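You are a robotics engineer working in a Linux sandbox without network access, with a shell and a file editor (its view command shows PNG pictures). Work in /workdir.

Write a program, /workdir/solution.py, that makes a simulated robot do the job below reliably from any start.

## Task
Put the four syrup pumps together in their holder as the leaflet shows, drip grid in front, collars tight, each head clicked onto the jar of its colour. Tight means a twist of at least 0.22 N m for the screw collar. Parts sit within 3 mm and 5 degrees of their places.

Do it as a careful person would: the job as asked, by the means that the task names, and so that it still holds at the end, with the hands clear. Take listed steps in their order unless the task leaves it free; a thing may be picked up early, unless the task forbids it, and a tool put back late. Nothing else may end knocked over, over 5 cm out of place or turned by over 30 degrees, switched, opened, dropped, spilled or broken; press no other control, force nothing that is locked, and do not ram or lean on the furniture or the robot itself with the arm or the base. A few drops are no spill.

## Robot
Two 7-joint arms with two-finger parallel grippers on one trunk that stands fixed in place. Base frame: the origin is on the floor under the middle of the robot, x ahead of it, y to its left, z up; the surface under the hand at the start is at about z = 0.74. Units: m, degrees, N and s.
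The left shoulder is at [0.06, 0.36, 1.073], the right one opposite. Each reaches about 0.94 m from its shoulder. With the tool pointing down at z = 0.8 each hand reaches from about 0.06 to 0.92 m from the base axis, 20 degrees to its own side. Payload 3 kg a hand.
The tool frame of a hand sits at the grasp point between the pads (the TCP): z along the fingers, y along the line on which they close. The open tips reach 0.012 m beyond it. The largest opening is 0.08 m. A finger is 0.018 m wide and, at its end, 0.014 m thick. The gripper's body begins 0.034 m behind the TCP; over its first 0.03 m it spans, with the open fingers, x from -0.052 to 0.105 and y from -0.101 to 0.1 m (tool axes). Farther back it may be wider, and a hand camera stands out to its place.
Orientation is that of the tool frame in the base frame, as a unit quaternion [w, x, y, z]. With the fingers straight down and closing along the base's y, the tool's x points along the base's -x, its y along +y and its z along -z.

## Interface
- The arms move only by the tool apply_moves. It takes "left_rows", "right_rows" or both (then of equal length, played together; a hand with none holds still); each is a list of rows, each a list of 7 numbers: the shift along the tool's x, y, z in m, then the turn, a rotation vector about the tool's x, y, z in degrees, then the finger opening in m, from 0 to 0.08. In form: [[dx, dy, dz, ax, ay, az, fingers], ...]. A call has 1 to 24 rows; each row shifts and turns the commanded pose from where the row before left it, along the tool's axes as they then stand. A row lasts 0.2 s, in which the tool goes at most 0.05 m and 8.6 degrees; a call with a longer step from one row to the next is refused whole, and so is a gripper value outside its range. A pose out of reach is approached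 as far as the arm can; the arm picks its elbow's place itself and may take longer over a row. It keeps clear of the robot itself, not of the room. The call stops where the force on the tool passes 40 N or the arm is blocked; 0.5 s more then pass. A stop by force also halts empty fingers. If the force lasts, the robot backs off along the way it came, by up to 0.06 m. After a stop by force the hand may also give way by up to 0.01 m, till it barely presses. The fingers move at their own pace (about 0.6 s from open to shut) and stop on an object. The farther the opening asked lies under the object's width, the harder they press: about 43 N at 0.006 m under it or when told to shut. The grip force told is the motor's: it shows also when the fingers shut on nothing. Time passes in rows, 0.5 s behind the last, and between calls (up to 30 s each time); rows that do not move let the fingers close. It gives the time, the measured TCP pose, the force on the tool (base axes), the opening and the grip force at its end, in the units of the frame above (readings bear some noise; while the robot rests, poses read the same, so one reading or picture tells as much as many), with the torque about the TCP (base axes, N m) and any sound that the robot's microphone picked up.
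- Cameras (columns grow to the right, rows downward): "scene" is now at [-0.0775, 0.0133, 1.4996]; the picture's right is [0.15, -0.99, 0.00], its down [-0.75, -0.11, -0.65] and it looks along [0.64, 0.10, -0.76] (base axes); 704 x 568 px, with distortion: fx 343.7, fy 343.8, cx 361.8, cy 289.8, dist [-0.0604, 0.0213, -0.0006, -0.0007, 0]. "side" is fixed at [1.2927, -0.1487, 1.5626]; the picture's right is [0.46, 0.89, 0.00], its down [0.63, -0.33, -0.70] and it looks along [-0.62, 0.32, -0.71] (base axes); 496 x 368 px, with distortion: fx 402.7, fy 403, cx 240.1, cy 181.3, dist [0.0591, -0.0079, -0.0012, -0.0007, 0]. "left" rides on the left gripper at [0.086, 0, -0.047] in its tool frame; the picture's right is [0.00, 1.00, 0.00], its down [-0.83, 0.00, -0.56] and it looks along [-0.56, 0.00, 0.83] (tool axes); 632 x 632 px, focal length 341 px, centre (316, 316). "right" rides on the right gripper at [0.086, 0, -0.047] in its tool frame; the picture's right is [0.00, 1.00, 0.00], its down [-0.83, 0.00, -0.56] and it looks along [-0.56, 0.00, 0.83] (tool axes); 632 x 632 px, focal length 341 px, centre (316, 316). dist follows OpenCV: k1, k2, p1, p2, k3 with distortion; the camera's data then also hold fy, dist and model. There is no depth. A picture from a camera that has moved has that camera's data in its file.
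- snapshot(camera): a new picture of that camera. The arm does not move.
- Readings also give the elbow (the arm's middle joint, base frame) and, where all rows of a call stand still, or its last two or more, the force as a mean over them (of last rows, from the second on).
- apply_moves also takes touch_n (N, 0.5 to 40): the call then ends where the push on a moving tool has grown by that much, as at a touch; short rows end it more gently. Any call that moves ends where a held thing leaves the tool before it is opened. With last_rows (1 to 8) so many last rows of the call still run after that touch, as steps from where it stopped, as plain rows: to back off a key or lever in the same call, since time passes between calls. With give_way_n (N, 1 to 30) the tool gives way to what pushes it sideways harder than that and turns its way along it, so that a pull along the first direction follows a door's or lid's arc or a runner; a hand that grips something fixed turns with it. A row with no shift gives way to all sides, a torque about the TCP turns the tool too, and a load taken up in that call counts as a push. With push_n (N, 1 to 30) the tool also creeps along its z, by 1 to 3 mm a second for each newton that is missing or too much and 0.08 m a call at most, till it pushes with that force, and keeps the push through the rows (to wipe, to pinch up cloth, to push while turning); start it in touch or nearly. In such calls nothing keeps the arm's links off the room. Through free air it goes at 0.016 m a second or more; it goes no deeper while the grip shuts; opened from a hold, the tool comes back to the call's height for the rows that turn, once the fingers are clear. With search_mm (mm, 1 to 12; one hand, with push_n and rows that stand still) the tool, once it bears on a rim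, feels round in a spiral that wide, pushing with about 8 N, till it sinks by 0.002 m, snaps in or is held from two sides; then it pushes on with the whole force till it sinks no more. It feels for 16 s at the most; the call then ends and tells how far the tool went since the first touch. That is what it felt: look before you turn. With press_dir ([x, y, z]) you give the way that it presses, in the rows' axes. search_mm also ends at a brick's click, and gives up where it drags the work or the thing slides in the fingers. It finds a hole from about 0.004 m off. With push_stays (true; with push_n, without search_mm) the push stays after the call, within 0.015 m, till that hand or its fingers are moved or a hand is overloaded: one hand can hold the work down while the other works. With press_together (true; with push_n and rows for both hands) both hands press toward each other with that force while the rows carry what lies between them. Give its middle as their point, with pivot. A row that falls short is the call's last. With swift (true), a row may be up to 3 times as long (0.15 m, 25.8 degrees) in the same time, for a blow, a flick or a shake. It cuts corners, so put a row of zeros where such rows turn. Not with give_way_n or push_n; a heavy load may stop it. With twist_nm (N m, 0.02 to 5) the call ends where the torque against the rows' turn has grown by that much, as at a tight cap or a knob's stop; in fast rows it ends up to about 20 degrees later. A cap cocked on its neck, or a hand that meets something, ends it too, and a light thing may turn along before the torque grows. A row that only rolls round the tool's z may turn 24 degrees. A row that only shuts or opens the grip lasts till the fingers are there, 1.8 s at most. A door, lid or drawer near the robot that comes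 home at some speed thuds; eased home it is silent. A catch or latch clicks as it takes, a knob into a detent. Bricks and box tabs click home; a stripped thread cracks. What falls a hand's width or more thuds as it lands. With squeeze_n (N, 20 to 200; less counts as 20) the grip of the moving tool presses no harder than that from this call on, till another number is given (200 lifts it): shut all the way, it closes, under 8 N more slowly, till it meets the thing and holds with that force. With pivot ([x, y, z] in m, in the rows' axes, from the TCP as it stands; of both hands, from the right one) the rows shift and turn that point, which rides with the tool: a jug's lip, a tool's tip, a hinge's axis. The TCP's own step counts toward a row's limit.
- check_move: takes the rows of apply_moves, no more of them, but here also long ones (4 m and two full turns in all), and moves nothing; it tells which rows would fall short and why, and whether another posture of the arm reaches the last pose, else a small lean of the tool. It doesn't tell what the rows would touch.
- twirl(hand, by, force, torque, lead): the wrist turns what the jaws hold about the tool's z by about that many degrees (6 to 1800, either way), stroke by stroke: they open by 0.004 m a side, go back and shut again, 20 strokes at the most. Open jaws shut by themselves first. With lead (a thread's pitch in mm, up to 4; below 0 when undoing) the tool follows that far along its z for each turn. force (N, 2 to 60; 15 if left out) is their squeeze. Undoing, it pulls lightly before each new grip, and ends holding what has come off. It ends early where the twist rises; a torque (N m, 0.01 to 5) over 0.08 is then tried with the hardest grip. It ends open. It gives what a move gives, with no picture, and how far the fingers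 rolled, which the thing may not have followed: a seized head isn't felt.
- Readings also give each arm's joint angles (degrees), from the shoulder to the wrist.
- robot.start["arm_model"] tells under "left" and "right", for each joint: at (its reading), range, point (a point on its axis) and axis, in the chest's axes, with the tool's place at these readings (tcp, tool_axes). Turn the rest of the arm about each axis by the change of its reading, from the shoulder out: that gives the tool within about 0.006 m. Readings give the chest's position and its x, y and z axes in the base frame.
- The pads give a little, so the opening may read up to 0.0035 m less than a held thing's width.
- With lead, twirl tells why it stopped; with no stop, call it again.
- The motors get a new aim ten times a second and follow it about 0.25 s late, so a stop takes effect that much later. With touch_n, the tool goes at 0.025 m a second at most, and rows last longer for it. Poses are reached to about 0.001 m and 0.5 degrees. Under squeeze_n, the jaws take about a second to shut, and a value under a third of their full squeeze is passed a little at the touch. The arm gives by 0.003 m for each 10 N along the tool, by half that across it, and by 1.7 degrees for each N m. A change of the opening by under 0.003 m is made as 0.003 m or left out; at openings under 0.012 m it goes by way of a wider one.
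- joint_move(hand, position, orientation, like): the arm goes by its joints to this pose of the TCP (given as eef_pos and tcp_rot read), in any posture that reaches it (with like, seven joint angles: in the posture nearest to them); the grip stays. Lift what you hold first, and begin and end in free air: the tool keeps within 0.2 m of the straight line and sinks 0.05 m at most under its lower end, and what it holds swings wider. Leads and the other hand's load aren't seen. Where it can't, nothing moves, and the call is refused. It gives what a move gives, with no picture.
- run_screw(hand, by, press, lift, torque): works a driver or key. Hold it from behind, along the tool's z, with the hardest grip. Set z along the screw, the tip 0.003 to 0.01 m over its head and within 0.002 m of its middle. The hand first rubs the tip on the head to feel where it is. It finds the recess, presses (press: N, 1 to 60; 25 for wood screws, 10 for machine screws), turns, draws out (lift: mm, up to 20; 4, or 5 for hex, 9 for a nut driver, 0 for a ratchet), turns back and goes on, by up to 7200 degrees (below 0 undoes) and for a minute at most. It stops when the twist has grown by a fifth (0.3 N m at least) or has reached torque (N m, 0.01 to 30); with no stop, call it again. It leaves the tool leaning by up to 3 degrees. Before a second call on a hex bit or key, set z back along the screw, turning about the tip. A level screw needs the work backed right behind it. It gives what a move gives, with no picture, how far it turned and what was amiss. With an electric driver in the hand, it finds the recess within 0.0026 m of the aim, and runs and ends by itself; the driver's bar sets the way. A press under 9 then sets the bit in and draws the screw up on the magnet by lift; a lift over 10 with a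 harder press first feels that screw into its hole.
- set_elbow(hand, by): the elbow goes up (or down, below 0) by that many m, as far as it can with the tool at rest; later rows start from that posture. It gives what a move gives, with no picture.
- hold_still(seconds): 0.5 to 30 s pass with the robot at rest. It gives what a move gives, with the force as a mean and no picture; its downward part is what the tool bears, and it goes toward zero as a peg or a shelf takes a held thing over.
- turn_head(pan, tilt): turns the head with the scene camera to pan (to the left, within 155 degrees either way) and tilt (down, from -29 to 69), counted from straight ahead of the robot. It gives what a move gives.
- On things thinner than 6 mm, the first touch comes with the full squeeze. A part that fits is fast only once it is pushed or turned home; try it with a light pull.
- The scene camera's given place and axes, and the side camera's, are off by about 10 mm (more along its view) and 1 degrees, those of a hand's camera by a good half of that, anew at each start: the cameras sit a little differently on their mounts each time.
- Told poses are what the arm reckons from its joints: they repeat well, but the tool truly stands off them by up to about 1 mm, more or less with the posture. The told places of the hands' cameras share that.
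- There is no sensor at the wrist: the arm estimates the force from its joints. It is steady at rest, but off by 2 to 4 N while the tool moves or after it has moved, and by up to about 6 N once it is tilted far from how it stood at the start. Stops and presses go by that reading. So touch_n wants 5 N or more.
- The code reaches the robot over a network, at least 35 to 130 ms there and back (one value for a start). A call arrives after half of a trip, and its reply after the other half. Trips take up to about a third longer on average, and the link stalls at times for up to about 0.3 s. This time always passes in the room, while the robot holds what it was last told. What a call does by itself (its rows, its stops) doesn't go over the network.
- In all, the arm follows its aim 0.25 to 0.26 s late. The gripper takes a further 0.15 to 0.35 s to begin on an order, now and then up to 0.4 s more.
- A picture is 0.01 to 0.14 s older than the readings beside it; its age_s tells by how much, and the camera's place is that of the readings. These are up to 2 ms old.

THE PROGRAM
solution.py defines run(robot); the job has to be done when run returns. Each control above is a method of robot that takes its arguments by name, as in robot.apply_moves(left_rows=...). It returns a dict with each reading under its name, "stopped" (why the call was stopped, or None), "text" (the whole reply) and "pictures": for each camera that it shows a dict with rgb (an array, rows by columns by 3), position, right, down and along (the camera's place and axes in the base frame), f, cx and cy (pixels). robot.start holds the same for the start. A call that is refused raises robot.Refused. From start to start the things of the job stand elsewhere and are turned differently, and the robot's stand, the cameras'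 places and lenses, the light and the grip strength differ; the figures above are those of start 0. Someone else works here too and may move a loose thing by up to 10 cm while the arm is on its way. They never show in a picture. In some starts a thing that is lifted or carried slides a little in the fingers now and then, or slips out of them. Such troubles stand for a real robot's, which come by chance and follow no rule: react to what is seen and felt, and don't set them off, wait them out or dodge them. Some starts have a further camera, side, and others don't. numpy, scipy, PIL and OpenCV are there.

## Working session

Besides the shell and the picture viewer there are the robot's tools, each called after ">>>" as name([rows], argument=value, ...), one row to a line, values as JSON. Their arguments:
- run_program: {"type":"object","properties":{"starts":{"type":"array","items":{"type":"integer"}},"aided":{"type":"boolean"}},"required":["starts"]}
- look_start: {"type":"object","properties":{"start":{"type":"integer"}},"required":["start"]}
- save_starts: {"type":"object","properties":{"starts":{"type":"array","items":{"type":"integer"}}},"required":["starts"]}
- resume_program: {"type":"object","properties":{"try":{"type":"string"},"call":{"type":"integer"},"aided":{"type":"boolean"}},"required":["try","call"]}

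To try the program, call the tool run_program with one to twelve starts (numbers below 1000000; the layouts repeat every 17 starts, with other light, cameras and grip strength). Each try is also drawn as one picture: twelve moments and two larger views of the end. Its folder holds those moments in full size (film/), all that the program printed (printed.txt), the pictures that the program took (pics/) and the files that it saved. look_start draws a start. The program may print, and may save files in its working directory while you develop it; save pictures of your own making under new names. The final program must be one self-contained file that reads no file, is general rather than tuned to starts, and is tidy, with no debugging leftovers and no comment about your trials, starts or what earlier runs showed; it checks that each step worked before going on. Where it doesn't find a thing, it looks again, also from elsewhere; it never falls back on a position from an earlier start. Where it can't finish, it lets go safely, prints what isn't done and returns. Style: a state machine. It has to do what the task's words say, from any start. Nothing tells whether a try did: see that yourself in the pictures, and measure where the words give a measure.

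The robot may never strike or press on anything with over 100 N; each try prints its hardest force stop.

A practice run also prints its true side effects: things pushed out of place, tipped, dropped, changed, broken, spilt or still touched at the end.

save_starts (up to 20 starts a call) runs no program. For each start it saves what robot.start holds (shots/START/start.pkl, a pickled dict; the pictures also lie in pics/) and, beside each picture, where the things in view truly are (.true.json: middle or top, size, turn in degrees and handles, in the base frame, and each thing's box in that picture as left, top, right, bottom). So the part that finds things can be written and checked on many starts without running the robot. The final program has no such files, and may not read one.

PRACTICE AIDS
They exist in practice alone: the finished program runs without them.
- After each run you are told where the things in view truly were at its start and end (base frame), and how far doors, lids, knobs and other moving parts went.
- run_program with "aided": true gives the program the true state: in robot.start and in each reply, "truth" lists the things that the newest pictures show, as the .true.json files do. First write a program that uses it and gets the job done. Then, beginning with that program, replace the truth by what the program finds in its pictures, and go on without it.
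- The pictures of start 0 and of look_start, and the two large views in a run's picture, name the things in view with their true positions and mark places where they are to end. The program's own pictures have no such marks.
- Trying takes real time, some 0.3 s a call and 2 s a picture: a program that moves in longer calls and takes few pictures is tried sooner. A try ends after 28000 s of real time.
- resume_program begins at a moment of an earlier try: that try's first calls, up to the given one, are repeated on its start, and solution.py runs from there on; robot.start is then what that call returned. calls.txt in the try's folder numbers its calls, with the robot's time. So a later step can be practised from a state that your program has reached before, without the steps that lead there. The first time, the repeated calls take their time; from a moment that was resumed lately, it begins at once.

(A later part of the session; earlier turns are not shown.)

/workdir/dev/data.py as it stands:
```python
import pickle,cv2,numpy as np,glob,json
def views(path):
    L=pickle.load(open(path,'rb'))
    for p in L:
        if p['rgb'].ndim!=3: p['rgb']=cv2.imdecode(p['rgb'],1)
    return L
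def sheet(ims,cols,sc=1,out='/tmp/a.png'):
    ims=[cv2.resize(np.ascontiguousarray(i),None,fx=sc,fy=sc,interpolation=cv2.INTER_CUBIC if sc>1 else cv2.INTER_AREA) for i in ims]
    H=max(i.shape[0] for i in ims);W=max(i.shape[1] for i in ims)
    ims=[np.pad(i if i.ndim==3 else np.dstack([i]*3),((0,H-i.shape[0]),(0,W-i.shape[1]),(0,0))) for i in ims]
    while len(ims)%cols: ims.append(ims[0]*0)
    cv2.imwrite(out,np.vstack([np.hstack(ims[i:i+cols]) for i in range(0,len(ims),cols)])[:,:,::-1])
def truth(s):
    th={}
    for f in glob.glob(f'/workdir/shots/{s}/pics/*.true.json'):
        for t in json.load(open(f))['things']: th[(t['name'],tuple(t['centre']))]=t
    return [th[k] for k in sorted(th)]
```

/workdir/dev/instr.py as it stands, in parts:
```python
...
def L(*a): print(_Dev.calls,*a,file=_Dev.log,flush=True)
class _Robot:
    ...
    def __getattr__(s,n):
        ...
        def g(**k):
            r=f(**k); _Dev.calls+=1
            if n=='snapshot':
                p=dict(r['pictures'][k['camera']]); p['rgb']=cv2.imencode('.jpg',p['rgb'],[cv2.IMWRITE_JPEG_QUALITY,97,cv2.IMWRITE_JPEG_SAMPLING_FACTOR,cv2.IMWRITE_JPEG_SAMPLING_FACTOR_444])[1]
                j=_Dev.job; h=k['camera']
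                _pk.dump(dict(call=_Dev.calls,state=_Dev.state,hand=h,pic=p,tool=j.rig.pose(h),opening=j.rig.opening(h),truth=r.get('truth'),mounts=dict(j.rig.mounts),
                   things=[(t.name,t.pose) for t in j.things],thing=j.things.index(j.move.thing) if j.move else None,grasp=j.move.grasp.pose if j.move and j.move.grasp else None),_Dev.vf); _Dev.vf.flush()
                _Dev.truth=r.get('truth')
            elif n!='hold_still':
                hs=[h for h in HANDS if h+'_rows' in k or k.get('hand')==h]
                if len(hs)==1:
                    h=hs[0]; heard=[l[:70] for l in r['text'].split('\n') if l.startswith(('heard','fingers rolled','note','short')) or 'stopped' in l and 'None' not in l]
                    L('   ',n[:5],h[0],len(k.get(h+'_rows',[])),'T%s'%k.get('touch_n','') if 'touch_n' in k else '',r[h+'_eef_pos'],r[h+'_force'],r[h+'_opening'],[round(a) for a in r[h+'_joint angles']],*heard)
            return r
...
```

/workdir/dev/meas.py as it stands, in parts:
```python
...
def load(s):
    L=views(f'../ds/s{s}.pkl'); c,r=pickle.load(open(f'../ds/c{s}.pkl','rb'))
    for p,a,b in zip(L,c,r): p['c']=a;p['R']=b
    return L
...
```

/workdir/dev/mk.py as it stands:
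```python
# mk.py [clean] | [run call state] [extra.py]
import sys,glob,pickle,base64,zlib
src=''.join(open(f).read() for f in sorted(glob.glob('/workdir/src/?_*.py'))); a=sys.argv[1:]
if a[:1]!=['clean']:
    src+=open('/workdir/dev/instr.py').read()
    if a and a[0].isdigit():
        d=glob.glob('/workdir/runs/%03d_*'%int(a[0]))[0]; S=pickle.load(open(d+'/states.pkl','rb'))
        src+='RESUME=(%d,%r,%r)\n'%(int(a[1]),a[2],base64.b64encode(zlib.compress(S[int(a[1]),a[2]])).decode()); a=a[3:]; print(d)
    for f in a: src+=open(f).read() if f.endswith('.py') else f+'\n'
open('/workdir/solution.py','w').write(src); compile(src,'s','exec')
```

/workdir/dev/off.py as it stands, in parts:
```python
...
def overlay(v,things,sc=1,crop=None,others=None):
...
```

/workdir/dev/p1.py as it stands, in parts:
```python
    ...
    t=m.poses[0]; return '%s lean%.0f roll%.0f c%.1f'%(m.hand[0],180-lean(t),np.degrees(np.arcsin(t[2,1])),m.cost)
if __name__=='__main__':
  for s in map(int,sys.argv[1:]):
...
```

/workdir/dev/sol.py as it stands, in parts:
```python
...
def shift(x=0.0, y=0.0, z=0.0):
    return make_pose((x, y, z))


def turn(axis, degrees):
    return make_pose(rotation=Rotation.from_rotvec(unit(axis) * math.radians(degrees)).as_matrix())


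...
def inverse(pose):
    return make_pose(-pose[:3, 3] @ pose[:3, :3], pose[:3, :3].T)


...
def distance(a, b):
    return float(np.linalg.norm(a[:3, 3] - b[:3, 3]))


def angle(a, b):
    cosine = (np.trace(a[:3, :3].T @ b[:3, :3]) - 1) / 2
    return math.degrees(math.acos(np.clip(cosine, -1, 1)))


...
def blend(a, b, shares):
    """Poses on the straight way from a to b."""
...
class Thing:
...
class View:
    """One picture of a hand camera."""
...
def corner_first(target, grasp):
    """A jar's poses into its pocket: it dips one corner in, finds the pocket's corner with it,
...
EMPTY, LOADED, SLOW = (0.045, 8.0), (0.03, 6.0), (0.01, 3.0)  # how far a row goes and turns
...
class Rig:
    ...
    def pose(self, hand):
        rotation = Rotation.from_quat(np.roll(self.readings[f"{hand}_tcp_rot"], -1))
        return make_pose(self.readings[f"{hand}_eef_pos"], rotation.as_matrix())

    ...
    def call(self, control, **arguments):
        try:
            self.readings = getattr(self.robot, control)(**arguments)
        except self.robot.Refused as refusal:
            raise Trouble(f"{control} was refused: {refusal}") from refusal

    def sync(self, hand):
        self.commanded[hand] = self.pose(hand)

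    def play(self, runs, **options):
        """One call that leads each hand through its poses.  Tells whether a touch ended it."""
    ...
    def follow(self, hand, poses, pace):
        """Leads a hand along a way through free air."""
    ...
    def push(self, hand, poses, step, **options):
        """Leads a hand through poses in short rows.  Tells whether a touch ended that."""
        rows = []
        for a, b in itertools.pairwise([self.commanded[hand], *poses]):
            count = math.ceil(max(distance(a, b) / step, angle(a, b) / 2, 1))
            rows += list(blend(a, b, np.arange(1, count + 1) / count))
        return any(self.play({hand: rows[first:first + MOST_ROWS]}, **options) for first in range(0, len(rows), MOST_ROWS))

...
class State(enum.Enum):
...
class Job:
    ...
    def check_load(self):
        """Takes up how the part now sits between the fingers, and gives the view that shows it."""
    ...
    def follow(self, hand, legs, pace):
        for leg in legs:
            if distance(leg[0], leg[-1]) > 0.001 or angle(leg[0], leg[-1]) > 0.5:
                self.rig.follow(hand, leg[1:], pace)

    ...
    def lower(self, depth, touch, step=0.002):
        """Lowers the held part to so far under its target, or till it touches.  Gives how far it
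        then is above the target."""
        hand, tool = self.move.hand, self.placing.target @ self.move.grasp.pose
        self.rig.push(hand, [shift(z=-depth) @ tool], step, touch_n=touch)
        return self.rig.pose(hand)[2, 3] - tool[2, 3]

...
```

```bash
cd /workdir/runs/022_start7; grep -v "^[0-9]*     apply" log.txt | cut -c1-170 | head -120
```

```text
0 SURVEY t0
37   # find holder [(0.86, 0.655, 0.049, 0.74, 0)]
37   # find leaflet [(0.94, 0.862, 0.049, 0.74, 0)]
37   # find stand [(0.91, 0.704, -0.261, 0.74, 0)]
37   # find red jar [(0.77, 0.789, 0.235, 0.74, 0)]
37   # find yellow jar [(0.8, 0.769, 0.317, 0.74, 0)]
37   # find green jar [(0.65, 0.8, 0.475, 0.74, 0)]
37   # find purple jar [(0.7, 0.683, 0.404, 0.74, 0)]
37   # find grid [(0.82, 0.752, 0.006, 0.74, 0)]
37   # find red head [(0.93, 0.491, 0.302, 0.74, 0)]
37   # find yellow head [(0.87, 0.483, 0.457, 0.74, 0)]
37   # find green head [(0.86, 0.649, 0.298, 0.74, 0)]
37   # find purple head [(0.93, 0.585, 0.419, 0.74, 0)]
37   # find collar [(0.89, 0.572, -0.153, 0.74, 0), (0.89, 0.604, -0.394, 0.74, 0), (0.88, 0.593, -0.31, 0.74, 0), (0.88, 0.522, -0.433, 0.74, 0)]
37   # find body [(0.89, 0.83, -0.033, 0.753, 83), (0.88, 0.472, -0.257, 0.754, 83), (0.84, 0.491, 0.021, 0.754, 83), (0.84, 0.829, -0.318, 0.753, 83)]
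37 CHOOSE t36
37   plan PICK right body [ 0.815 -0.043  0.776] lean31 c1.9 [21. 12. 16.]  None c2.5 cpu1
37 PICK t36 right body
42   # sight body q0.87 n200 [0.4 0.2 0.7] [ 0.2 -0.1 -0.4] err [ 0.3  0.8 -0.9]
45   # sight body q0.81 n190 [ 0.1  0.1 -0.8] [ 0.5 -0.3 -0.2] err [ 0.2  0.7 -0.1]
52   # check_load body q0.95 n163 [-0.2  0.  -0.4] [-0.3 -0.5  0.2] err [0.  0.3 0.2]
52 CARRY t81 right body
55 AIM t87 right body
58   # check_load body q0.56 n162 [ 0. -0. -0.] [ 0.3  0.6 -0. ] err [-0.  -0.   0.5]
58 FIT t89 right body
62 RELEASE t96 right body
66   # sight body q0.88 n202 [ 8.7  0.3 -0.3] [0.9 0.4 4.8] err [ 1.3 -0.   1. ]
66 CHOOSE t101
66   plan PICK left collar [ 0.572 -0.153  0.764] lean0 c0.0 [ 0.  0. 24.]  None c0.1 cpu3
66 PICK t101 left collar
71   # sight collar q0.95 n76 [ 0.6 -0.1  0. ] [0. 0. 0.] err [-0.   0.6 -0.5]
75   # sight collar q0.86 n70 [-0.1  0.1  0. ] [0. 0. 0.] err [ 0.   0.5 -0.5]
83   # check_load collar q0.67 n72 [-4.4  0.   5.2] [-0.   6.8  0. ] err [-0.2  3.5  4.8]
83 CARRY t133 left collar
84 AIM t135 left collar
87   # check_load collar q0.70 n74 [-0.5 -0.   0.6] [0.  0.1 0. ] err [-0.4  5.   5. ]
87   # watch body q0.20 n94 [0. 0. 0.] [0. 0. 0.] err [ 1.4  0.2 -1.2]
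87 FIT t137 left collar
91 RELEASE t144 left collar
95   # sight collar q0.98 n90 [-1.4  3.   0. ] [0. 0. 0.] err [ 0.4 -0.  -0.5]
95 CHOOSE t149
95   plan PICK left grid [0.752 0.006 0.765] lean0 c0.1 [ 0.  0. 25.]  tray c1.8 cpu2
95 PICK t149 left grid
98   # sight grid q0.72 n91 [0.2 0.2 0. ] [0. 0. 0.] err [0.2 0.3 0. ]
101   # sight grid q0.75 n87 [ 0.3  0.9 -0. ] [ 0.   0.  -0.1] err [-0.  -0.6  0. ]
109   # check_load grid q0.64 n56 [ 0.  -0.1  1. ] [ 0.1  1.9 -0.1] err [-0.3 -1.2  1.1]
109 CARRY t172 left grid
112 AIM t176 left grid
115   # check_load grid q0.72 n58 [ 0.  -0.1  0.7] [0.1 0.4 0. ] err [-0.1 -1.   1.6]
115 FIT t178 left grid
119 RELEASE t183 left grid
123   # sits grid q0.78 n89 [ 0.2 -0.2  1.5] [ 1.8 -0.1 -0.3] err [ 0.8 -1.2  2.5]
123 CHOOSE t188
123   plan SETTLE left grid [0.584 0.049 0.776] lean0 c0.0 cpu0
123 SETTLE t188 left grid
133 CHOOSE t216
133   plan PICK left red jar [0.789 0.235 0.82 ] lean0 c0.0 [ 0.  0. 80.]  red c0.1 cpu1
133 PICK t216 left red jar
137   # sight red jar q0.82 n165 [0.5 0.5 0. ] [ 0.   0.  -0.1] err [ 0.1 -0.6  0. ]
140   # sight red jar q0.76 n167 [-0.  -0.8  0. ] [ 0.   0.  -0.2] err [0.1 0.2 0. ]
148   # check_load red jar q0.71 n113 [ 1.  -0.   1.1] [-0.2  0.1 -0. ] err [0.6 0.4 1. ]
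148 CARRY t238 left red jar
151 AIM t242 left red jar
154   # check_load red jar q0.89 n112 [ 0.8 -0.2 -0.6] [ 0.3  0.2 -0.1] err [-0.1 -0.6  0.2]
154 FIT t244 left red jar
161 RELEASE t257 left red jar
165   # sits red jar q0.97 n124 [ 0.1  1.3 -0.6] [ 0.2  0.1 -0.1] err [-0.1  0.3  0.6]
165 CHOOSE t262
165   plan PICK left yellow jar [0.769 0.317 0.82 ] lean0 c0.0 [ 0.  0. 80.]  yellow c0.1 cpu1
165 PICK t262 left yellow jar
168   # sight yellow jar q0.98 n167 [0.4 0.4 0. ] [ 0.   0.  -0.4] err [0.7 0.3 0. ]
171   # sight yellow jar q0.85 n173 [-0.1 -0.2  0. ] [ 0.   0.  -0.7] err [0.8 0.5 0. ]
179   # check_load yellow jar q0.86 n113 [-0.1 -0.3  1.4] [ 0.5  0.2 -0.2] err [ 0.1 -0.4  0.4]
179 CARRY t280 left yellow jar
182 AIM t286 left yellow jar
185   # check_load yellow jar q0.65 n110 [ 0.1  0.1 -1. ] [-0.2 -0.   0. ] err [-0.1  0.3 -0.7]
185 FIT t288 left yellow jar
192 RELEASE t301 left yellow jar
196   # sits yellow jar q0.94 n125 [ 0.5  1.1 -0.3] [-0.1 -0.1 -0.3] err [ 0.5 -0.5  0.3]
196 CHOOSE t306
196   plan PICK left purple jar [0.683 0.404 0.82 ] lean0 c0.0 [ 0.  0. 80.]  purple c0.2 cpu1
196 PICK t306 left purple jar
199   # sight purple jar q0.96 n166 [0.3 0.6 0. ] [ 0.   0.  -0.5] err [ 0.6 -0.6  0. ]
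202   # sight purple jar q0.85 n173 [-0.  -0.2 -0. ] [0.  0.  0.1] err [ 0.7 -0.4  0. ]
210   # check_load purple jar q0.87 n109 [ 0.4 -0.   0.4] [-0.1  0.1 -0.1] err [0.  0.4 0.8]
210 CARRY t325 left purple jar
213 AIM t332 left purple jar
216   # check_load purple jar q0.85 n109 [ 0.2 -0.1  0.1] [ 0.1  0.3 -0.1] err [0.6 0.2 0.6]
216 FIT t334 left purple jar
222 !!! TROUBLE the hand was stopped: stopped in row 7 (left hand): the force on the tool passed its limit at 40 N (the readings are from after the stop); the commanded p
222 RECOVER t343 left purple jar
228 SURVEY t354
266   # sits grid q0.68 n1077 [0.1 0.1 2.4] [-0.6 -5.4  0.1] err [-0.1  0.5 -2.4]
266   # sits red jar q0.74 n1263 [-0.5 -0.5 -0.1] [-0.2 -0.4  0.7] err [0.5 0.7 0.1]
266   # sits yellow jar q0.60 n1293 [-0.4 -0.4  0.2] [-0.3 -1.1 -0.1] err [ 0.8  0.  -0.2]
266   # find leaflet [(0.98, 0.862, 0.049, 0.74, 0)]
266   # find stand [(0.91, 0.704, -0.261, 0.74, 0)]
266   # find green jar [(0.72, 0.8, 0.475, 0.74, 0)]
266   # find purple jar [(0.75, 0.761, 0.024, 0.74, 0)]
266   # find grid [(0.75, 0.582, 0.049, 0.74, 0)]
266   # find red head [(0.93, 0.491, 0.302, 0.74, 0)]
266   # find yellow head [(0.85, 0.483, 0.457, 0.74, 0)]
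266   # find green head [(0.89, 0.649, 0.298, 0.74, 0)]
266   # find purple head [(0.94, 0.585, 0.419, 0.74, 0)]
266   # find collar [(0.92, 0.458, -0.137, 0.74, 0), (0.89, 0.604, -0.394, 0.74, 0), (0.88, 0.593, -0.31, 0.74, 0), (0.87, 0.523, -0.433, 0.74, 0)]
266   # find body [(0.89, 0.473, -0.256, 0.754, 83), (0.85, 0.449, 0.141, 0.755, 83), (0.82, 0.829, -0.318, 0.753, 83), (0.81, 0.491, 0.021, 0.754, 83)]
266 CHOOSE t394
266 FINISH t394
```

```bash
cd /workdir/runs/022_start7; awk '$1>=154 && $1<=161 || $1>=185 && $1<=192 || $1>=216 && $1<=228 || $1>=75 && $1<=83 || $1>=123 && $1<=133' log.txt | cut -c1-150
cat > /workdir/dev/vw.py <<'EOF'
from off import *
def records(run):
    f=open(glob.glob('/workdir/runs/%03d_*'%run)[0]+'/views.pkl','rb') if isinstance(run,int) else open(run,'rb'); out=[]
    while True:
        try: out.append(pickle.load(f))
        except EOFError: return out
def view(r):
    p=dict(r['pic']); p['rgb']=cv2.imdecode(p['rgb'],1); return View(p,r['hand'],r['tool'],r['opening'],r['mounts'])
def things(r):
    K=[Thing(n,p) for n,p in r['things']]; t=K[r['thing']] if r['thing'] is not None else None
    if t is not None and r['grasp'] is not None and r['opening']<0.06 and r['state'] in('aim','pick','carry') and r['tool'][2,3]>0 and held(r,t): t.pose=r['tool']@inverse(r['grasp'])
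    return [k for k in K if k.pose is not None],t
def held(r,t): return r['state']=='aim' or r['opening']<{'body':0.0235,'jar':0.058,'collar':0.046,'head':0.034,'grid':0.052}[t.kind] and (t.kind!='body' or abs(r['opening']-0.0254)>0.002 and abs(r['opening']-0.017)>0.002)
if __name__=='__main__':
    R={r['call']:r for r in records(int(sys.argv[1]))}; ims=[]; crop='c' in sys.argv; raw='r' in sys.argv
    for c in [int(a) for a in sys.argv[2:] if a.isdigit()]:
        r=R[c]; v=view(r); K,t=things(r)
        im=overlay(v,[] if raw else K,2,(t.middle,200)) if crop else cv2.resize(overlay(v,[] if raw else K),(480,480),interpolation=cv2.INTER_AREA)
        im=np.ascontiguousarray(im); cv2.putText(im,str(c),(4,18),0,.6,(255,255,0),2); ims.append(im)
    sheet(ims,3)
EOF
cd /workdir/dev; python vw.py 22 75 83 87 c
```

```text
75   # sight collar q0.86 n70 [-0.1  0.1  0. ] [0. 0. 0.] err [ 0.   0.5 -0.5]
76     apply l 8 T8 [0.5725, -0.1527, 0.7642] [-0.5, -0.1, -2.2] 0.0581 [32, 57, 16, 79, -19, 47, -35]
77     apply l 2  [0.5725, -0.1528, 0.7641] [-0.5, -0.2, -2.2] 0.0581 [32, 57, 16, 79, -19, 47, -35]
78     apply l 2  [0.5732, -0.1519, 0.7643] [-0.6, -0.1, -1.8] 0.0581 [32, 57, 16, 79, -19, 46, -36]
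79     apply l 2  [0.5729, -0.1533, 0.7642] [-0.8, 0.1, -1.9] 0.0581 [33, 57, 16, 79, -19, 46, -35]
80     apply l 1  [0.5731, -0.1534, 0.764] [-1.1, 0.4, -1.5] 0.0429 [33, 57, 16, 79, -19, 46, -35]
81     apply l 5  [0.5731, -0.1529, 0.7941] [-0.3, 0.5, -0.8] 0.0426 [32, 54, 17, 81, -19, 48, -35]
83   # check_load collar q0.67 n72 [-4.4  0.   5.2] [-0.   6.8  0. ] err [-0.2  3.5  4.8]
83 CARRY t133 left collar
123   # sits grid q0.78 n89 [ 0.2 -0.2  1.5] [ 1.8 -0.1 -0.3] err [ 0.8 -1.2  2.5]
123 CHOOSE t188
123   plan SETTLE left grid [0.584 0.049 0.776] lean0 c0.0 cpu0
123 SETTLE t188 left grid
124     apply l 13  [0.5843, 0.0494, 0.8906] [-0.2, 1.0, 0.6] 0.0395 [24, 24, 7, 114, -4, 42, 33]
125     apply l 24 T8 [0.584, 0.0491, 0.797] [-0.5, -0.2, -1.1] 0.0395 [25, 35, 5, 113, -6, 32, 34]
126     apply l 2 T8 [0.5838, 0.0497, 0.789] [0.0, 0.5, -0.8] 0.0395 [25, 36, 5, 113, -6, 31, 34]
127     apply l 16 T6 [0.5841, 0.0494, 0.7802] [-0.9, -0.3, 0.5] 0.0395 [25, 37, 5, 113, -6, 31, 34] stopped in row 15 (left hand): the force on the t
128     apply l 20  [0.5839, 0.0465, 0.7769] [-0.3, 0.4, -0.2] 0.0395 [26, 38, 5, 112, -6, 30, 35]
129     apply l 3  [0.5837, 0.0466, 0.7842] [0.5, 1.3, -0.1] 0.0395 [26, 37, 5, 112, -6, 31, 35]
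130     apply l 3  [0.5838, 0.049, 0.7899] [0.0, 1.4, -0.6] 0.0395 [26, 36, 5, 113, -6, 31, 35]
131     apply l 1 T8 [0.5838, 0.0502, 0.7876] [0.8, 1.8, -1.1] 0.0395 [25, 36, 5, 113, -6, 31, 34]
132     apply l 16 T6 [0.584, 0.0496, 0.7757] [-0.6, 1.8, 2.7] 0.0395 [26, 38, 5, 112, -6, 30, 34]
133     apply l 13  [0.5839, 0.0496, 0.8873] [-0.6, 0.8, -1.5] 0.0395 [24, 24, 6, 114, -4, 42, 33]
133 CHOOSE t216
133   plan PICK left red jar [0.789 0.235 0.82 ] lean0 c0.0 [ 0.  0. 80.]  red c0.1 cpu1
133 PICK t216 left red jar
154   # check_load red jar q0.89 n112 [ 0.8 -0.2 -0.6] [ 0.3  0.2 -0.1] err [-0.1 -0.6  0.2]
154 FIT t244 left red jar
155     apply l 2  [0.6555, 0.1819, 0.8697] [-0.3, 2.5, -1.3] 0.0559 [-2, 29, 19, 111, -14, 42, -64]
156     apply l 2  [0.6544, 0.183, 0.8692] [-0.7, 2.5, -1.4] 0.0559 [-2, 29, 19, 112, -14, 42, -65]
157     apply l 2  [0.6555, 0.1822, 0.87] [-0.1, 2.6, -1.3] 0.0559 [-2, 29, 20, 111, -13, 41, -65]
158     apply l 5  [0.6599, 0.1778, 0.8658] [-0.9, 1.1, -0.5] 0.0559 [2, 33, 18, 103, -16, 53, -62]
159     apply l 5 T8 [0.6598, 0.1786, 0.8528] [-1.5, 1.3, -0.4] 0.0559 [2, 34, 17, 104, -17, 51, -62]
160     apply l 21  [0.655, 0.1816, 0.841] [0.0, -2.0, -1.4] 0.0559 [-2, 32, 19, 111, -15, 38, -64]
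161     apply l 7 T10 [0.6563, 0.1821, 0.8247] [-1.8, 1.2, 4.9] 0.0559 [-1, 34, 18, 111, -16, 37, -63]
161 RELEASE t257 left red jar
185   # check_load yellow jar q0.65 n110 [ 0.1  0.1 -1. ] [-0.2 -0.   0. ] err [-0.1  0.3 -0.7]
185 FIT t288 left yellow jar
186     apply l 2  [0.6552, 0.0949, 0.8698] [-1.0, 1.1, -1.5] 0.0559 [5, 34, 20, 104, -16, 44, -56]
187     apply l 2  [0.6552, 0.095, 0.8696] [-0.3, 1.2, -1.8] 0.0559 [5, 34, 20, 104, -16, 44, -56]
188     apply l 2  [0.6552, 0.0937, 0.8693] [-0.7, 1.4, -1.7] 0.0559 [6, 34, 20, 104, -16, 45, -56]
189     apply l 5  [0.6593, 0.0897, 0.8654] [-0.6, 0.7, -1.1] 0.0559 [9, 38, 19, 95, -17, 57, -55]
190     apply l 5 T8 [0.6593, 0.0897, 0.8522] [0.1, 0.3, -0.9] 0.0559 [9, 40, 18, 94, -18, 56, -55]
191     apply l 21  [0.6547, 0.093, 0.8409] [-0.7, -1.0, -0.6] 0.0559 [6, 37, 20, 104, -17, 42, -56]
192     apply l 7 T10 [0.6557, 0.0943, 0.8252] [-0.1, 1.9, 4.1] 0.0559 [6, 39, 19, 103, -18, 41, -55]
192 RELEASE t301 left yellow jar
216   # check_load purple jar q0.85 n109 [ 0.2 -0.1  0.1] [ 0.1  0.3 -0.1] err [0.6 0.2 0.6]
216 FIT t334 left purple jar
217     apply l 2  [0.6556, -0.0861, 0.8704] [0.4, 1.1, -1.9] 0.0559 [22, 50, 21, 75, -19, 58, -44]
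218     apply l 2  [0.6554, -0.0862, 0.8688] [0.1, 1.9, -1.2] 0.0559 [22, 51, 22, 75, -19, 58, -44]
219     apply l 2  [0.6547, -0.0862, 0.8695] [0.3, 1.5, -2.0] 0.0559 [22, 50, 21, 75, -19, 58, -44]
220     apply l 5  [0.6583, -0.0901, 0.8655] [-0.1, 0.4, -1.1] 0.0559 [26, 58, 20, 60, -19, 72, -45]
221     apply l 5 T8 [0.6585, -0.0895, 0.8526] [-0.9, 0.2, -0.9] 0.0559 [26, 59, 20, 60, -19, 71, -45]
222     apply l 21  [0.6616, -0.0955, 0.8515] [-1.0, 0.4, -1.9] 0.0562 [27, 61, 20, 56, -19, 74, -45] stopped in row 7 (left hand): the force on the t
222 !!! TROUBLE the hand was stopped: stopped in row 7 (left hand): the force on the tool passed its limit at 40 N (the readings are from after the st
222 RECOVER t343 left purple jar
223     apply l 5  [0.6615, -0.096, 0.8817] [0.2, -0.1, -1.5] 0.0562 [27, 59, 20, 56, -18, 76, -45]
224     apply l 7  [0.7605, 0.0192, 0.8721] [0.6, 1.4, -2.5] 0.0562 [15, 59, 19, 59, -18, 65, -57]
225     apply l 3  [0.7598, 0.0197, 0.8444] [-0.6, 0.9, -0.8] 0.0562 [15, 61, 19, 60, -18, 62, -57]
226     apply l 15 T6 [0.7602, 0.0194, 0.8279] [-0.5, 0.5, -0.6] 0.0562 [15, 62, 18, 59, -18, 61, -57] stopped in row 13 (left hand): the force on the
227     apply l 1  [0.7602, 0.0194, 0.8279] [-0.4, 0.5, -0.5] 0.0699 [15, 62, 18, 59, -18, 61, -57]
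228     apply l 9  [0.7589, 0.0189, 0.8975] [-0.4, 0.3, 0.2] 0.0699 [15, 56, 19, 60, -17, 66, -58]
228 SURVEY t354
```

View /tmp/a.png

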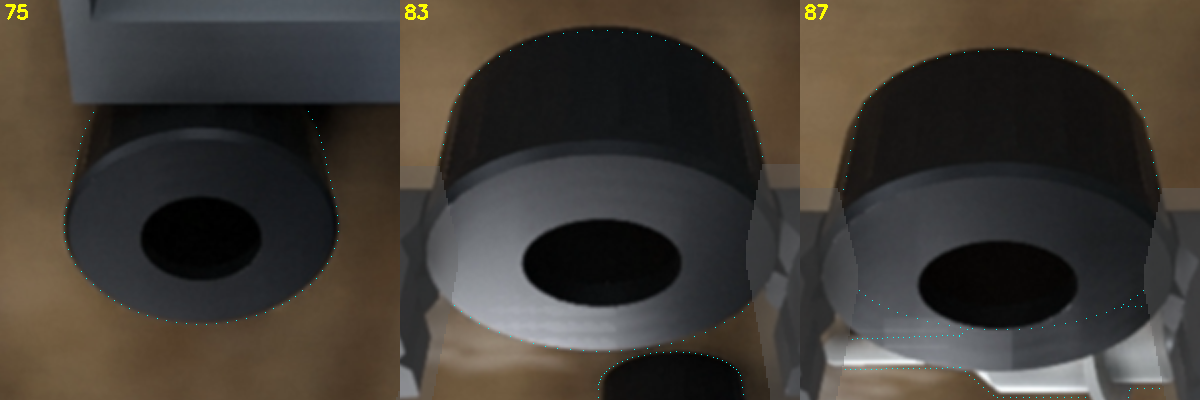

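```bash
cd /workdir/dev; cat > x1.py <<'EOF'
def _x(j):
    def fit():
        rig=j.rig; h=j.move.hand; P=j.placing; T0=P.target.copy()
        for dx,dy,yaw in ((0,0,0),(2,0,0),(0,2.5,0),(-2.5,-2,0),(1.5,-1.5,1.2),(-3.5,1,-0.7)):
            P.target=shift(dx/1e3,dy/1e3)@T0@turn(Z,yaw)
            rig.follow(h,[shift(z=0.01)@P.aim],SLOW); rig.follow(h,[P.aim],SLOW); rig.sync(h); j.lower(-0.034,6,0.003); rig.sync(h)
            s=j.lower(0.003,7,0.002); L('OFFSET',dx,dy,yaw,'short',round(s,4))
            if s>0.01:
                t0=rig.readings['time']
                rig.call('apply_moves',**{h+'_rows':[[0,0,0,0,0,0,0]]*2},push_n=8,search_mm=5); rig.sync(h)
                print(dx,dy,yaw,round(rig.readings['time']-t0),[l for l in rig.readings['text'].split('\n') if not l.startswith(('left','right','chest','head','time'))],rig.readings['stopped'])
                s=j.lower(0.003,9,0.002); L('  short',round(s,4))
            rig.follow(h,[shift(z=0.03)@rig.pose(h)],SLOW); g=j.move.grasp; j.check_load(); j.move.grasp=P.grasp=g
        r=rig.robot.check_move(**{h+'_rows':[[0,0,-0.1,0,0,0,0],[0.9,0,0,0,0,0,0]]}); print({k:v for k,v in r.items() if k!='truth'})
        return State.END
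    j.fit=fit
HOOK=_x
EOF
sed -i "s/elif n!='hold_still':/elif n not in('hold_still','check_move'):/" instr.py; python mk.py 22 216 fit x1.py
```

```text
/workdir/runs/022_start7
```

>>> resume_program(try="runs/022_start7", call=216, aided=true)

```text
start 7: the program ran to its end; ended at 444 s after 55 calls; force stops 0; side effects: sirope jar grape is still touched; picture: runs/023_start7/film.png
truly, at the start (base frame, m): drip grid middle [0.752, 0.006, 0.75], turned -89.0 degrees; strawberry syrup jar middle [0.79, 0.235, 0.792], turned 72.0 degrees; pump body middle [0.49, 0.014, 0.752], turned 167.0 degrees; pineapple syrup jar middle [0.77, 0.318, 0.792], turned -83.0 degrees; pump body middle [0.467, -0.26, 0.752], turned 116.0 degrees; mint syrup jar middle [0.801, 0.475, 0.792], turned -53.0 degrees; pump body middle [0.833, -0.025, 0.752], turned -17.0 degrees; grape syrup jar middle [0.684, 0.404, 0.792], turned -92.0 degrees; pump body middle [0.828, -0.31, 0.752], turned 17.0 degrees; screw collar middle [0.573, -0.152, 0.749], turned 69.0 degrees; red pump head middle [0.474, 0.289, 0.754], turned -54.0 degrees; screw collar middle [0.593, -0.309, 0.749], turned 27.0 degrees; yellow pump head middle [0.464, 0.447, 0.754], turned -63.0 degrees; screw collar middle [0.524, -0.433, 0.749], turned 147.0 degrees; green pump head middle [0.628, 0.295, 0.754], turned -81.0 degrees; screw collar middle [0.605, -0.393, 0.749], turned -89.0 degrees
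truly, at the end (base frame, m): drip grid middle [0.584, 0.05, 0.754], turned -90.0 degrees; strawberry syrup jar middle [0.655, 0.186, 0.796], turned 90.0 degrees; pump body middle [0.49, 0.014, 0.752], turned 167.0 degrees; pineapple syrup jar middle [0.656, 0.095, 0.796], turned -90.0 degrees; pump body middle [0.467, -0.26, 0.752], turned 116.0 degrees; mint syrup jar middle [0.801, 0.475, 0.792], turned -53.0 degrees; pump body middle [0.45, 0.148, 0.753], turned -40.0 degrees; grape syrup jar middle [0.655, -0.078, 0.85], turned -91.0 degrees; pump body middle [0.828, -0.31, 0.753], turned 17.0 degrees; screw collar middle [0.459, -0.137, 0.749], turned 70.0 degrees; red pump head middle [0.474, 0.289, 0.754], turned -54.0 degrees; screw collar middle [0.593, -0.309, 0.749], turned 27.0 degrees; yellow pump head middle [0.464, 0.447, 0.754], turned -63.0 degrees; screw collar middle [0.524, -0.433, 0.749], turned 147.0 degrees; green pump head middle [0.628, 0.295, 0.754], turned -81.0 degrees; screw collar middle [0.605, -0.393, 0.749], turned -89.0 degrees
0 0 0 6 ['the left tool went since the first touch: [-0.0015, -0.0004, -0.0269]', 'stopped in row 2 (left hand): it sank and bears again, or is held from two sides; the commanded pose is now the measured one'] stopped in row 2 (left hand): it sank and bears again, or is held from two sides; the commanded pose is now the measured one
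2 0 0 9 ['the left tool went since the first touch: [-0.0028, -0.0033, -0.0261]', 'stopped in row 2 (left hand): it sank and bears again, or is held from two sides; the commanded pose is now the measured one'] stopped in row 2 (left hand): it sank and bears again, or is held from two sides; the commanded pose is now the measured one
0 2.5 0 17 ['the left tool went since the first touch: [-0.0012, -0.0064, -0.0051]'] None
-2.5 -2 0 8 ['the left tool went since the first touch: [0.0025, -0.0009, -0.0097]', 'stopped in row 2 (left hand): it sank and bears again, or is held from two sides; the commanded pose is now the measured one'] stopped in row 2 (left hand): it sank and bears again, or is held from two sides; the commanded pose is now the measured one
1.5 -1.5 1.2 5 ['the left tool went since the first touch: [-0.0033, 0.0002, -0.0094]', 'stopped in row 2 (left hand): it sank and bears again, or is held from two sides; the commanded pose is now the measured one'] stopped in row 2 (left hand): it sank and bears again, or is held from two sides; the commanded pose is now the measured one
-3.5 1 -0.7 4 ['the left tool went since the first touch: [0.0027, -0.0008, -0.0092]', 'stopped in row 2 (left hand): it sank and bears again, or is held from two sides; the commanded pose is now the measured one'] stopped in row 2 (left hand): it sank and bears again, or is held from two sides; the commanded pose is now the measured one
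{'stopped': None, 'text': 'every row is in reach', 'every row is in reach': '', 'pictures': {}}
Not done: green jar not fitted, purple jar not fitted, body not fitted, body not fitted, body not fitted, body not fitted, collar not fitted, collar not fitted, collar not fitted, collar not fitted, red head not fitted, yellow head not fitted, green head not fitted, purple head not fitted
calls 271 t 444 real 108 cpu 1
```

```bash
cd /workdir/runs/023_start7; cut -c1-150 log.txt | head -70
```

```text
217     apply l 3  [0.6554, -0.0862, 0.88] [-0.5, 2.6, -1.3] 0.0559 [22, 50, 22, 75, -19, 58, -44]
218     apply l 3  [0.6552, -0.086, 0.8698] [-0.4, 1.4, -0.7] 0.0559 [22, 50, 21, 75, -19, 58, -44]
219     apply l 4 T6 [0.6553, -0.0863, 0.8589] [-2.0, 0.1, -1.0] 0.0559 [22, 51, 21, 75, -19, 57, -44]
220     apply l 19 T7 [0.6557, -0.0868, 0.8517] [-1.5, 0.8, -0.5] 0.0559 [22, 52, 21, 75, -20, 56, -44] stopped in row 7 (left hand): the force on the
220 OFFSET 0 0 0 short 0.0273
221     apply l 2  [0.6542, -0.0872, 0.8245] [0.1, 1.2, 0.4] 0.0559 [23, 54, 20, 75, -20, 54, -43] stopped in row 2 (left hand): it sank and bears aga
222     apply l 2 T9 [0.6549, -0.0868, 0.8243] [-0.8, 0.7, 5.2] 0.0559 [22, 55, 20, 75, -20, 54, -44]
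222   short -0.0001
223     apply l 5  [0.655, -0.0866, 0.852] [-0.6, -0.1, -1.7] 0.0559 [22, 52, 21, 76, -20, 56, -44]
225   # check_load purple jar q0.82 n109 [-0.   0.  -0.2] [-0.1  0.6  0. ] err [-0.1 -0.3  0.5]
226     apply l 5  [0.6575, -0.0866, 0.8792] [0.3, -1.3, -2.6] 0.0559 [22, 50, 21, 74, -19, 59, -44]
227     apply l 3  [0.6575, -0.0863, 0.8696] [0.5, -0.7, -1.5] 0.0559 [22, 51, 21, 74, -19, 58, -44]
228     apply l 4 T6 [0.657, -0.0866, 0.858] [-0.7, -1.3, -0.9] 0.0559 [22, 52, 21, 74, -19, 57, -44]
229     apply l 19 T7 [0.6577, -0.0867, 0.8519] [0.0, 0.5, 0.7] 0.0559 [22, 52, 21, 74, -19, 56, -44] stopped in row 7 (left hand): the force on the t
229 OFFSET 2 0 0 short 0.0275
230     apply l 2  [0.6547, -0.0906, 0.8255] [0.1, 0.8, 0.0] 0.0559 [24, 55, 20, 73, -20, 56, -43] stopped in row 2 (left hand): it sank and bears aga
231     apply l 4 T9 [0.6562, -0.087, 0.8244] [-4.3, -0.1, 4.1] 0.0559 [22, 55, 20, 74, -20, 54, -44]
231   short -0.0
232     apply l 5  [0.6562, -0.0864, 0.8505] [-2.1, -0.4, -3.0] 0.0559 [22, 52, 20, 75, -19, 56, -44]
234   # check_load purple jar q0.84 n113 [ 0.1 -0.1  1.3] [ 0.2  1.1 -0. ] err [0.2 0.1 2.2]
235     apply l 5  [0.6558, -0.0834, 0.8798] [-0.2, -0.8, -2.7] 0.0559 [22, 49, 21, 76, -19, 58, -44]
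236     apply l 3  [0.6561, -0.0834, 0.8702] [-0.9, -0.4, -1.9] 0.0559 [22, 50, 21, 76, -19, 57, -44]
237     apply l 4 T6 [0.6553, -0.0846, 0.859] [-1.0, -1.1, -1.3] 0.0559 [22, 51, 21, 76, -19, 56, -44]
238     apply l 19 T7 [0.6551, -0.0841, 0.8512] [0.1, -1.1, -1.2] 0.0559 [22, 52, 20, 76, -19, 56, -44] stopped in row 8 (left hand): the force on the
238 OFFSET 0 2.5 0 short 0.0268
239     apply l 2  [0.6536, -0.0904, 0.846] [0.8, 0.4, 6.7] 0.0559 [23, 53, 20, 74, -19, 56, -44]
240     apply l 13 T9 [0.6541, -0.0915, 0.8451] [1.4, 0.9, -2.2] 0.0559 [23, 53, 20, 74, -19, 56, -44] stopped in row 5 (left hand): the force on the 
240   short 0.0207
241     apply l 5  [0.6532, -0.0916, 0.8754] [-0.8, 0.8, -1.9] 0.0559 [22, 50, 21, 75, -18, 58, -44]
243   # check_load purple jar q0.72 n118 [ 1.4  0.  -0. ] [ 0. 12.  0.] err [ 0.  -0.2  1.4]
244     apply l 3  [0.6521, -0.0881, 0.8796] [-0.9, -0.1, -2.2] 0.0559 [22, 49, 21, 76, -18, 58, -44]
245     apply l 3  [0.6522, -0.0883, 0.8689] [-0.5, 1.2, -1.5] 0.0559 [22, 50, 21, 76, -18, 57, -44]
246     apply l 4 T6 [0.6522, -0.088, 0.8588] [0.3, 0.8, -0.9] 0.0559 [22, 51, 20, 76, -19, 56, -44]
247     apply l 19 T7 [0.6532, -0.088, 0.8552] [0.6, 1.1, 0.3] 0.0559 [23, 51, 20, 76, -19, 56, -44] stopped in row 5 (left hand): the force on the to
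247 OFFSET -2.5 -2 0 short 0.0308
248     apply l 2  [0.6555, -0.0888, 0.8453] [-0.1, 0.2, 2.1] 0.0559 [24, 53, 19, 73, -19, 57, -44] stopped in row 2 (left hand): it sank and bears ag
249     apply l 13 T9 [0.6557, -0.089, 0.8451] [-0.6, 0.8, 1.2] 0.0559 [23, 53, 20, 74, -19, 57, -44] stopped in row 5 (left hand): the force on the t
249   short 0.0207
250     apply l 5  [0.6562, -0.0884, 0.8753] [0.1, 1.5, -0.4] 0.0559 [23, 50, 20, 74, -18, 59, -44]
252   # check_load purple jar q0.80 n113 [ 1.1 -0.1 -0.7] [ 0.2 12.3 -0.1] err [ 0.  -0.7  0.6]
253     apply l 3  [0.6565, -0.0874, 0.88] [0.7, 0.8, -1.2] 0.0559 [23, 50, 20, 75, -18, 59, -43]
254     apply l 3  [0.6565, -0.0875, 0.8693] [1.4, 1.4, -0.4] 0.0559 [23, 51, 20, 75, -18, 58, -43]
255     apply l 4 T6 [0.6568, -0.0875, 0.8589] [0.8, 0.4, -0.5] 0.0559 [23, 52, 20, 74, -18, 57, -43]
256     apply l 19 T7 [0.6571, -0.088, 0.8551] [0.4, 0.9, 0.1] 0.0559 [23, 52, 20, 74, -18, 56, -43] stopped in row 6 (left hand): the force on the to
256 OFFSET 1.5 -1.5 1.2 short 0.0307
257     apply l 2  [0.6542, -0.0878, 0.8454] [0.4, 1.1, 0.0] 0.0559 [23, 52, 19, 75, -19, 56, -42] stopped in row 2 (left hand): it sank and bears aga
258     apply l 13 T9 [0.6551, -0.0884, 0.8451] [0.4, 0.5, -0.3] 0.0559 [23, 53, 19, 75, -19, 56, -43] stopped in row 5 (left hand): the force on the 
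258   short 0.0207
259     apply l 5  [0.6543, -0.0873, 0.8747] [1.5, 1.9, -1.9] 0.0559 [23, 50, 20, 75, -18, 58, -43]
261   # check_load purple jar q0.88 n114 [ 0.7  0.1 -0.9] [-0.  13.5  0.1] err [-0.2  0.3  0.9]
262     apply l 3  [0.6509, -0.0845, 0.879] [0.3, 1.7, -2.6] 0.0559 [22, 49, 21, 77, -18, 58, -45]
263     apply l 3  [0.6509, -0.0848, 0.8692] [-0.4, 1.6, -1.7] 0.0559 [22, 50, 20, 77, -18, 57, -45]
264     apply l 4 T6 [0.652, -0.0853, 0.8584] [-1.1, 1.8, -2.2] 0.0559 [22, 50, 20, 77, -18, 56, -45]
265     apply l 19 T7 [0.6517, -0.085, 0.8549] [-0.3, 0.8, -1.0] 0.0559 [22, 51, 20, 76, -18, 56, -45] stopped in row 5 (left hand): the force on the 
265 OFFSET -3.5 1 -0.7 short 0.0305
266     apply l 2  [0.655, -0.0857, 0.8457] [-0.6, 0.0, 0.5] 0.0559 [23, 53, 20, 74, -19, 56, -45] stopped in row 2 (left hand): it sank and bears aga
267     apply l 13 T9 [0.6551, -0.086, 0.8456] [0.0, -0.3, 0.5] 0.0559 [23, 53, 19, 74, -19, 56, -45] stopped in row 5 (left hand): the force on the t
267   short 0.0212
268     apply l 5  [0.6546, -0.0859, 0.8753] [-1.8, -0.9, -2.7] 0.0559 [23, 50, 20, 75, -18, 59, -45]
270   # check_load purple jar q0.83 n118 [ 1.7  0.1 -0.6] [ 0.  12.9  0. ] err [ 0.5 -0.9  1.8]
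```

```bash
cd /workdir/dev; cat > x1.py <<'EOF'
def _x(j):
    def fit():
        rig=j.rig; h=j.move.hand; P=j.placing
        poses=[p@j.move.grasp.pose for p in corner_first(P.target,j.move.grasp)]
        L('target',P.target[:3,3],'tool axes',poses[-1][:3,0],poses[-1][:3,1])
        def jar():
            r=rig.robot.snapshot(camera=h); L('   jar',[(t['centre'],t['yaw'],t['tilt'],t['foot_top_z']) for t in r['truth'] if 'grape' in t['name']],rig.readings[h+'_ft_torque'],rig.commanded[h][:3,3])
        rig.follow(h,poses[:1],SLOW); rig.push(h,poses[1:2],0.003,touch_n=8); jar()
        for a,b in itertools.pairwise(poses[1:]):
            for p in blend(a,b,[1/3,2/3,1] if distance(a,b)>0.004 and angle(a,b)<1 else [1]): rig.play({h:[p]})
            jar()
        return State.END
    j.fit=fit
HOOK=_x
EOF
python mk.py 22 216 fit x1.py
```

```text
/workdir/runs/022_start7
```

>>> resume_program(try="runs/022_start7", call=216, aided=true)

```text
start 7: the program ran to its end; ended at 350 s after 25 calls; force stops 0; side effects: sirope jar grape is still touched; picture: runs/024_start7/film.png
truly, at the start (base frame, m): drip grid middle [0.752, 0.006, 0.75], turned -89.0 degrees; strawberry syrup jar middle [0.79, 0.235, 0.792], turned 72.0 degrees; pump body middle [0.49, 0.014, 0.752], turned 167.0 degrees; pineapple syrup jar middle [0.77, 0.318, 0.792], turned -83.0 degrees; pump body middle [0.467, -0.26, 0.752], turned 116.0 degrees; mint syrup jar middle [0.801, 0.475, 0.792], turned -53.0 degrees; pump body middle [0.833, -0.025, 0.752], turned -17.0 degrees; grape syrup jar middle [0.684, 0.404, 0.792], turned -92.0 degrees; pump body middle [0.828, -0.31, 0.752], turned 17.0 degrees; screw collar middle [0.573, -0.152, 0.749], turned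 69.0 degrees; red pump head middle [0.474, 0.289, 0.754], turned -54.0 degrees; screw collar middle [0.593, -0.309, 0.749], turned 27.0 degrees; yellow pump head middle [0.464, 0.447, 0.754], turned -63.0 degrees; screw collar middle [0.524, -0.433, 0.749], turned 147.0 degrees; green pump head middle [0.628, 0.295, 0.754], turned -81.0 degrees; screw collar middle [0.605, -0.393, 0.749], turned -89.0 degrees
truly, at the end (base frame, m): drip grid middle [0.584, 0.05, 0.754], turned -90.0 degrees; strawberry syrup jar middle [0.655, 0.186, 0.796], turned 90.0 degrees; pump body middle [0.49, 0.014, 0.752], turned 167.0 degrees; pineapple syrup jar middle [0.656, 0.095, 0.796], turned -90.0 degrees; pump body middle [0.467, -0.26, 0.752], turned 116.0 degrees; mint syrup jar middle [0.801, 0.475, 0.792], turned -53.0 degrees; pump body middle [0.45, 0.148, 0.753], turned -40.0 degrees; grape syrup jar middle [0.655, -0.085, 0.813], turned -90.0 degrees; pump body middle [0.828, -0.31, 0.753], turned 17.0 degrees; screw collar middle [0.459, -0.137, 0.749], turned 70.0 degrees; red pump head middle [0.474, 0.289, 0.754], turned -54.0 degrees; screw collar middle [0.593, -0.309, 0.749], turned 27.0 degrees; yellow pump head middle [0.464, 0.447, 0.754], turned -63.0 degrees; screw collar middle [0.524, -0.433, 0.749], turned 147.0 degrees; green pump head middle [0.628, 0.295, 0.754], turned -81.0 degrees; screw collar middle [0.605, -0.393, 0.749], turned -89.0 degrees
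Not done: green jar not fitted, purple jar not fitted, body not fitted, body not fitted, body not fitted, body not fitted, collar not fitted, collar not fitted, collar not fitted, collar not fitted, red head not fitted, yellow head not fitted, green head not fitted, purple head not fitted
calls 241 t 350 real 21 cpu 1
```

```bash
cd /workdir/runs/024_start7; cut -c1-170 log.txt | head -70
```

```text
216 target [ 0.6549 -0.0856  0.744 ] tool axes [ 0.0026  1.     -0.0067] [ 1.     -0.0026  0.0001]
217     apply l 5  [0.6589, -0.0902, 0.8659] [-0.6, 2.5, -1.7] 0.0559 [26, 58, 20, 59, -18, 73, -45]
218     apply l 5 T8 [0.6588, -0.0904, 0.8536] [-0.4, 1.0, -0.9] 0.0559 [26, 59, 20, 59, -19, 72, -45]
219    jar [([0.656, -0.087, 0.826], -90.0, 7, [0.769, 0.883])] [-0.1, 0.0, 0.14] [ 0.6592 -0.0904  0.8526]
220     apply l 1  [0.66, -0.0923, 0.8534] [-1.2, 1.2, -0.7] 0.0559 [26, 60, 20, 58, -19, 72, -45]
221     apply l 1  [0.661, -0.0944, 0.8532] [-0.9, 0.5, -0.6] 0.0559 [26, 61, 20, 57, -19, 73, -45]
222     apply l 1  [0.6614, -0.0951, 0.8531] [-1.3, 3.5, -0.1] 0.0559 [27, 61, 20, 56, -19, 74, -45]
223    jar [([0.659, -0.092, 0.825], -90.0, 8, [0.769, 0.882])] [0.05, 0.1, 0.12] [ 0.6612 -0.0974  0.8526]
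224     apply l 1  [0.6632, -0.0959, 0.8531] [-1.3, 2.6, -1.6] 0.0559 [27, 62, 20, 54, -19, 75, -46]
225     apply l 1  [0.6636, -0.0958, 0.8531] [-2.1, 2.2, -0.3] 0.0559 [27, 62, 20, 54, -19, 75, -46]
226     apply l 1  [0.664, -0.0958, 0.8532] [-4.4, 3.2, 0.2] 0.0559 [27, 63, 20, 53, -19, 76, -46]
227    jar [([0.661, -0.092, 0.826], -90.0, 9, [0.768, 0.883])] [0.04, 0.4, 0.04] [ 0.6657 -0.0974  0.8526]
228     apply l 1  [0.6624, -0.0953, 0.8514] [-1.4, 0.2, -2.6] 0.0559 [26, 60, 20, 60, -19, 70, -45]
229    jar [([0.66, -0.091, 0.824], -90.0, 8, [0.767, 0.88])] [0.02, 0.23, 0.04] [ 0.6637 -0.0957  0.8516]
230     apply l 1  [0.6606, -0.0932, 0.8508] [-3.1, -0.1, -0.6] 0.0559 [24, 57, 20, 65, -19, 65, -45]
231    jar [([0.659, -0.09, 0.823], -90.0, 6, [0.767, 0.879])] [0.07, 0.25, -0.03] [ 0.6616 -0.0941  0.8505]
232     apply l 1  [0.6588, -0.0921, 0.85] [-3.6, -0.8, -0.6] 0.0559 [23, 55, 21, 69, -19, 62, -44]
233    jar [([0.658, -0.089, 0.822], -90.0, 4, [0.768, 0.877])] [0.09, 0.21, 0.05] [ 0.6596 -0.0924  0.8492]
234     apply l 1  [0.6568, -0.09, 0.8484] [-2.0, 0.6, -2.0] 0.0559 [22, 53, 21, 74, -19, 57, -44]
235    jar [([0.656, -0.088, 0.82], -90.0, 2, [0.767, 0.874])] [-0.01, 0.28, 0.09] [ 0.6576 -0.0907  0.8479]
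236     apply l 1  [0.6566, -0.0899, 0.8461] [-1.2, 0.9, -2.1] 0.0559 [22, 53, 21, 74, -19, 56, -44]
237    jar [([0.656, -0.088, 0.818], -90.0, 2, [0.765, 0.871])] [-0.07, 0.19, 0.11] [ 0.6571 -0.0907  0.8454]
238     apply l 1  [0.6564, -0.089, 0.8448] [-1.5, 0.8, -2.3] 0.0559 [22, 53, 21, 74, -20, 56, -44]
239     apply l 1  [0.6557, -0.0878, 0.8426] [-1.5, -0.8, -3.2] 0.0559 [22, 53, 21, 75, -19, 55, -44]
240     apply l 1  [0.6549, -0.0868, 0.8415] [0.1, -2.4, -1.3] 0.0559 [22, 53, 21, 76, -19, 55, -44]
241    jar [([0.655, -0.085, 0.813], -90.0, 1, [0.761, 0.866])] [-0.25, 0.03, 0.1] [ 0.6551 -0.0862  0.8404]
```

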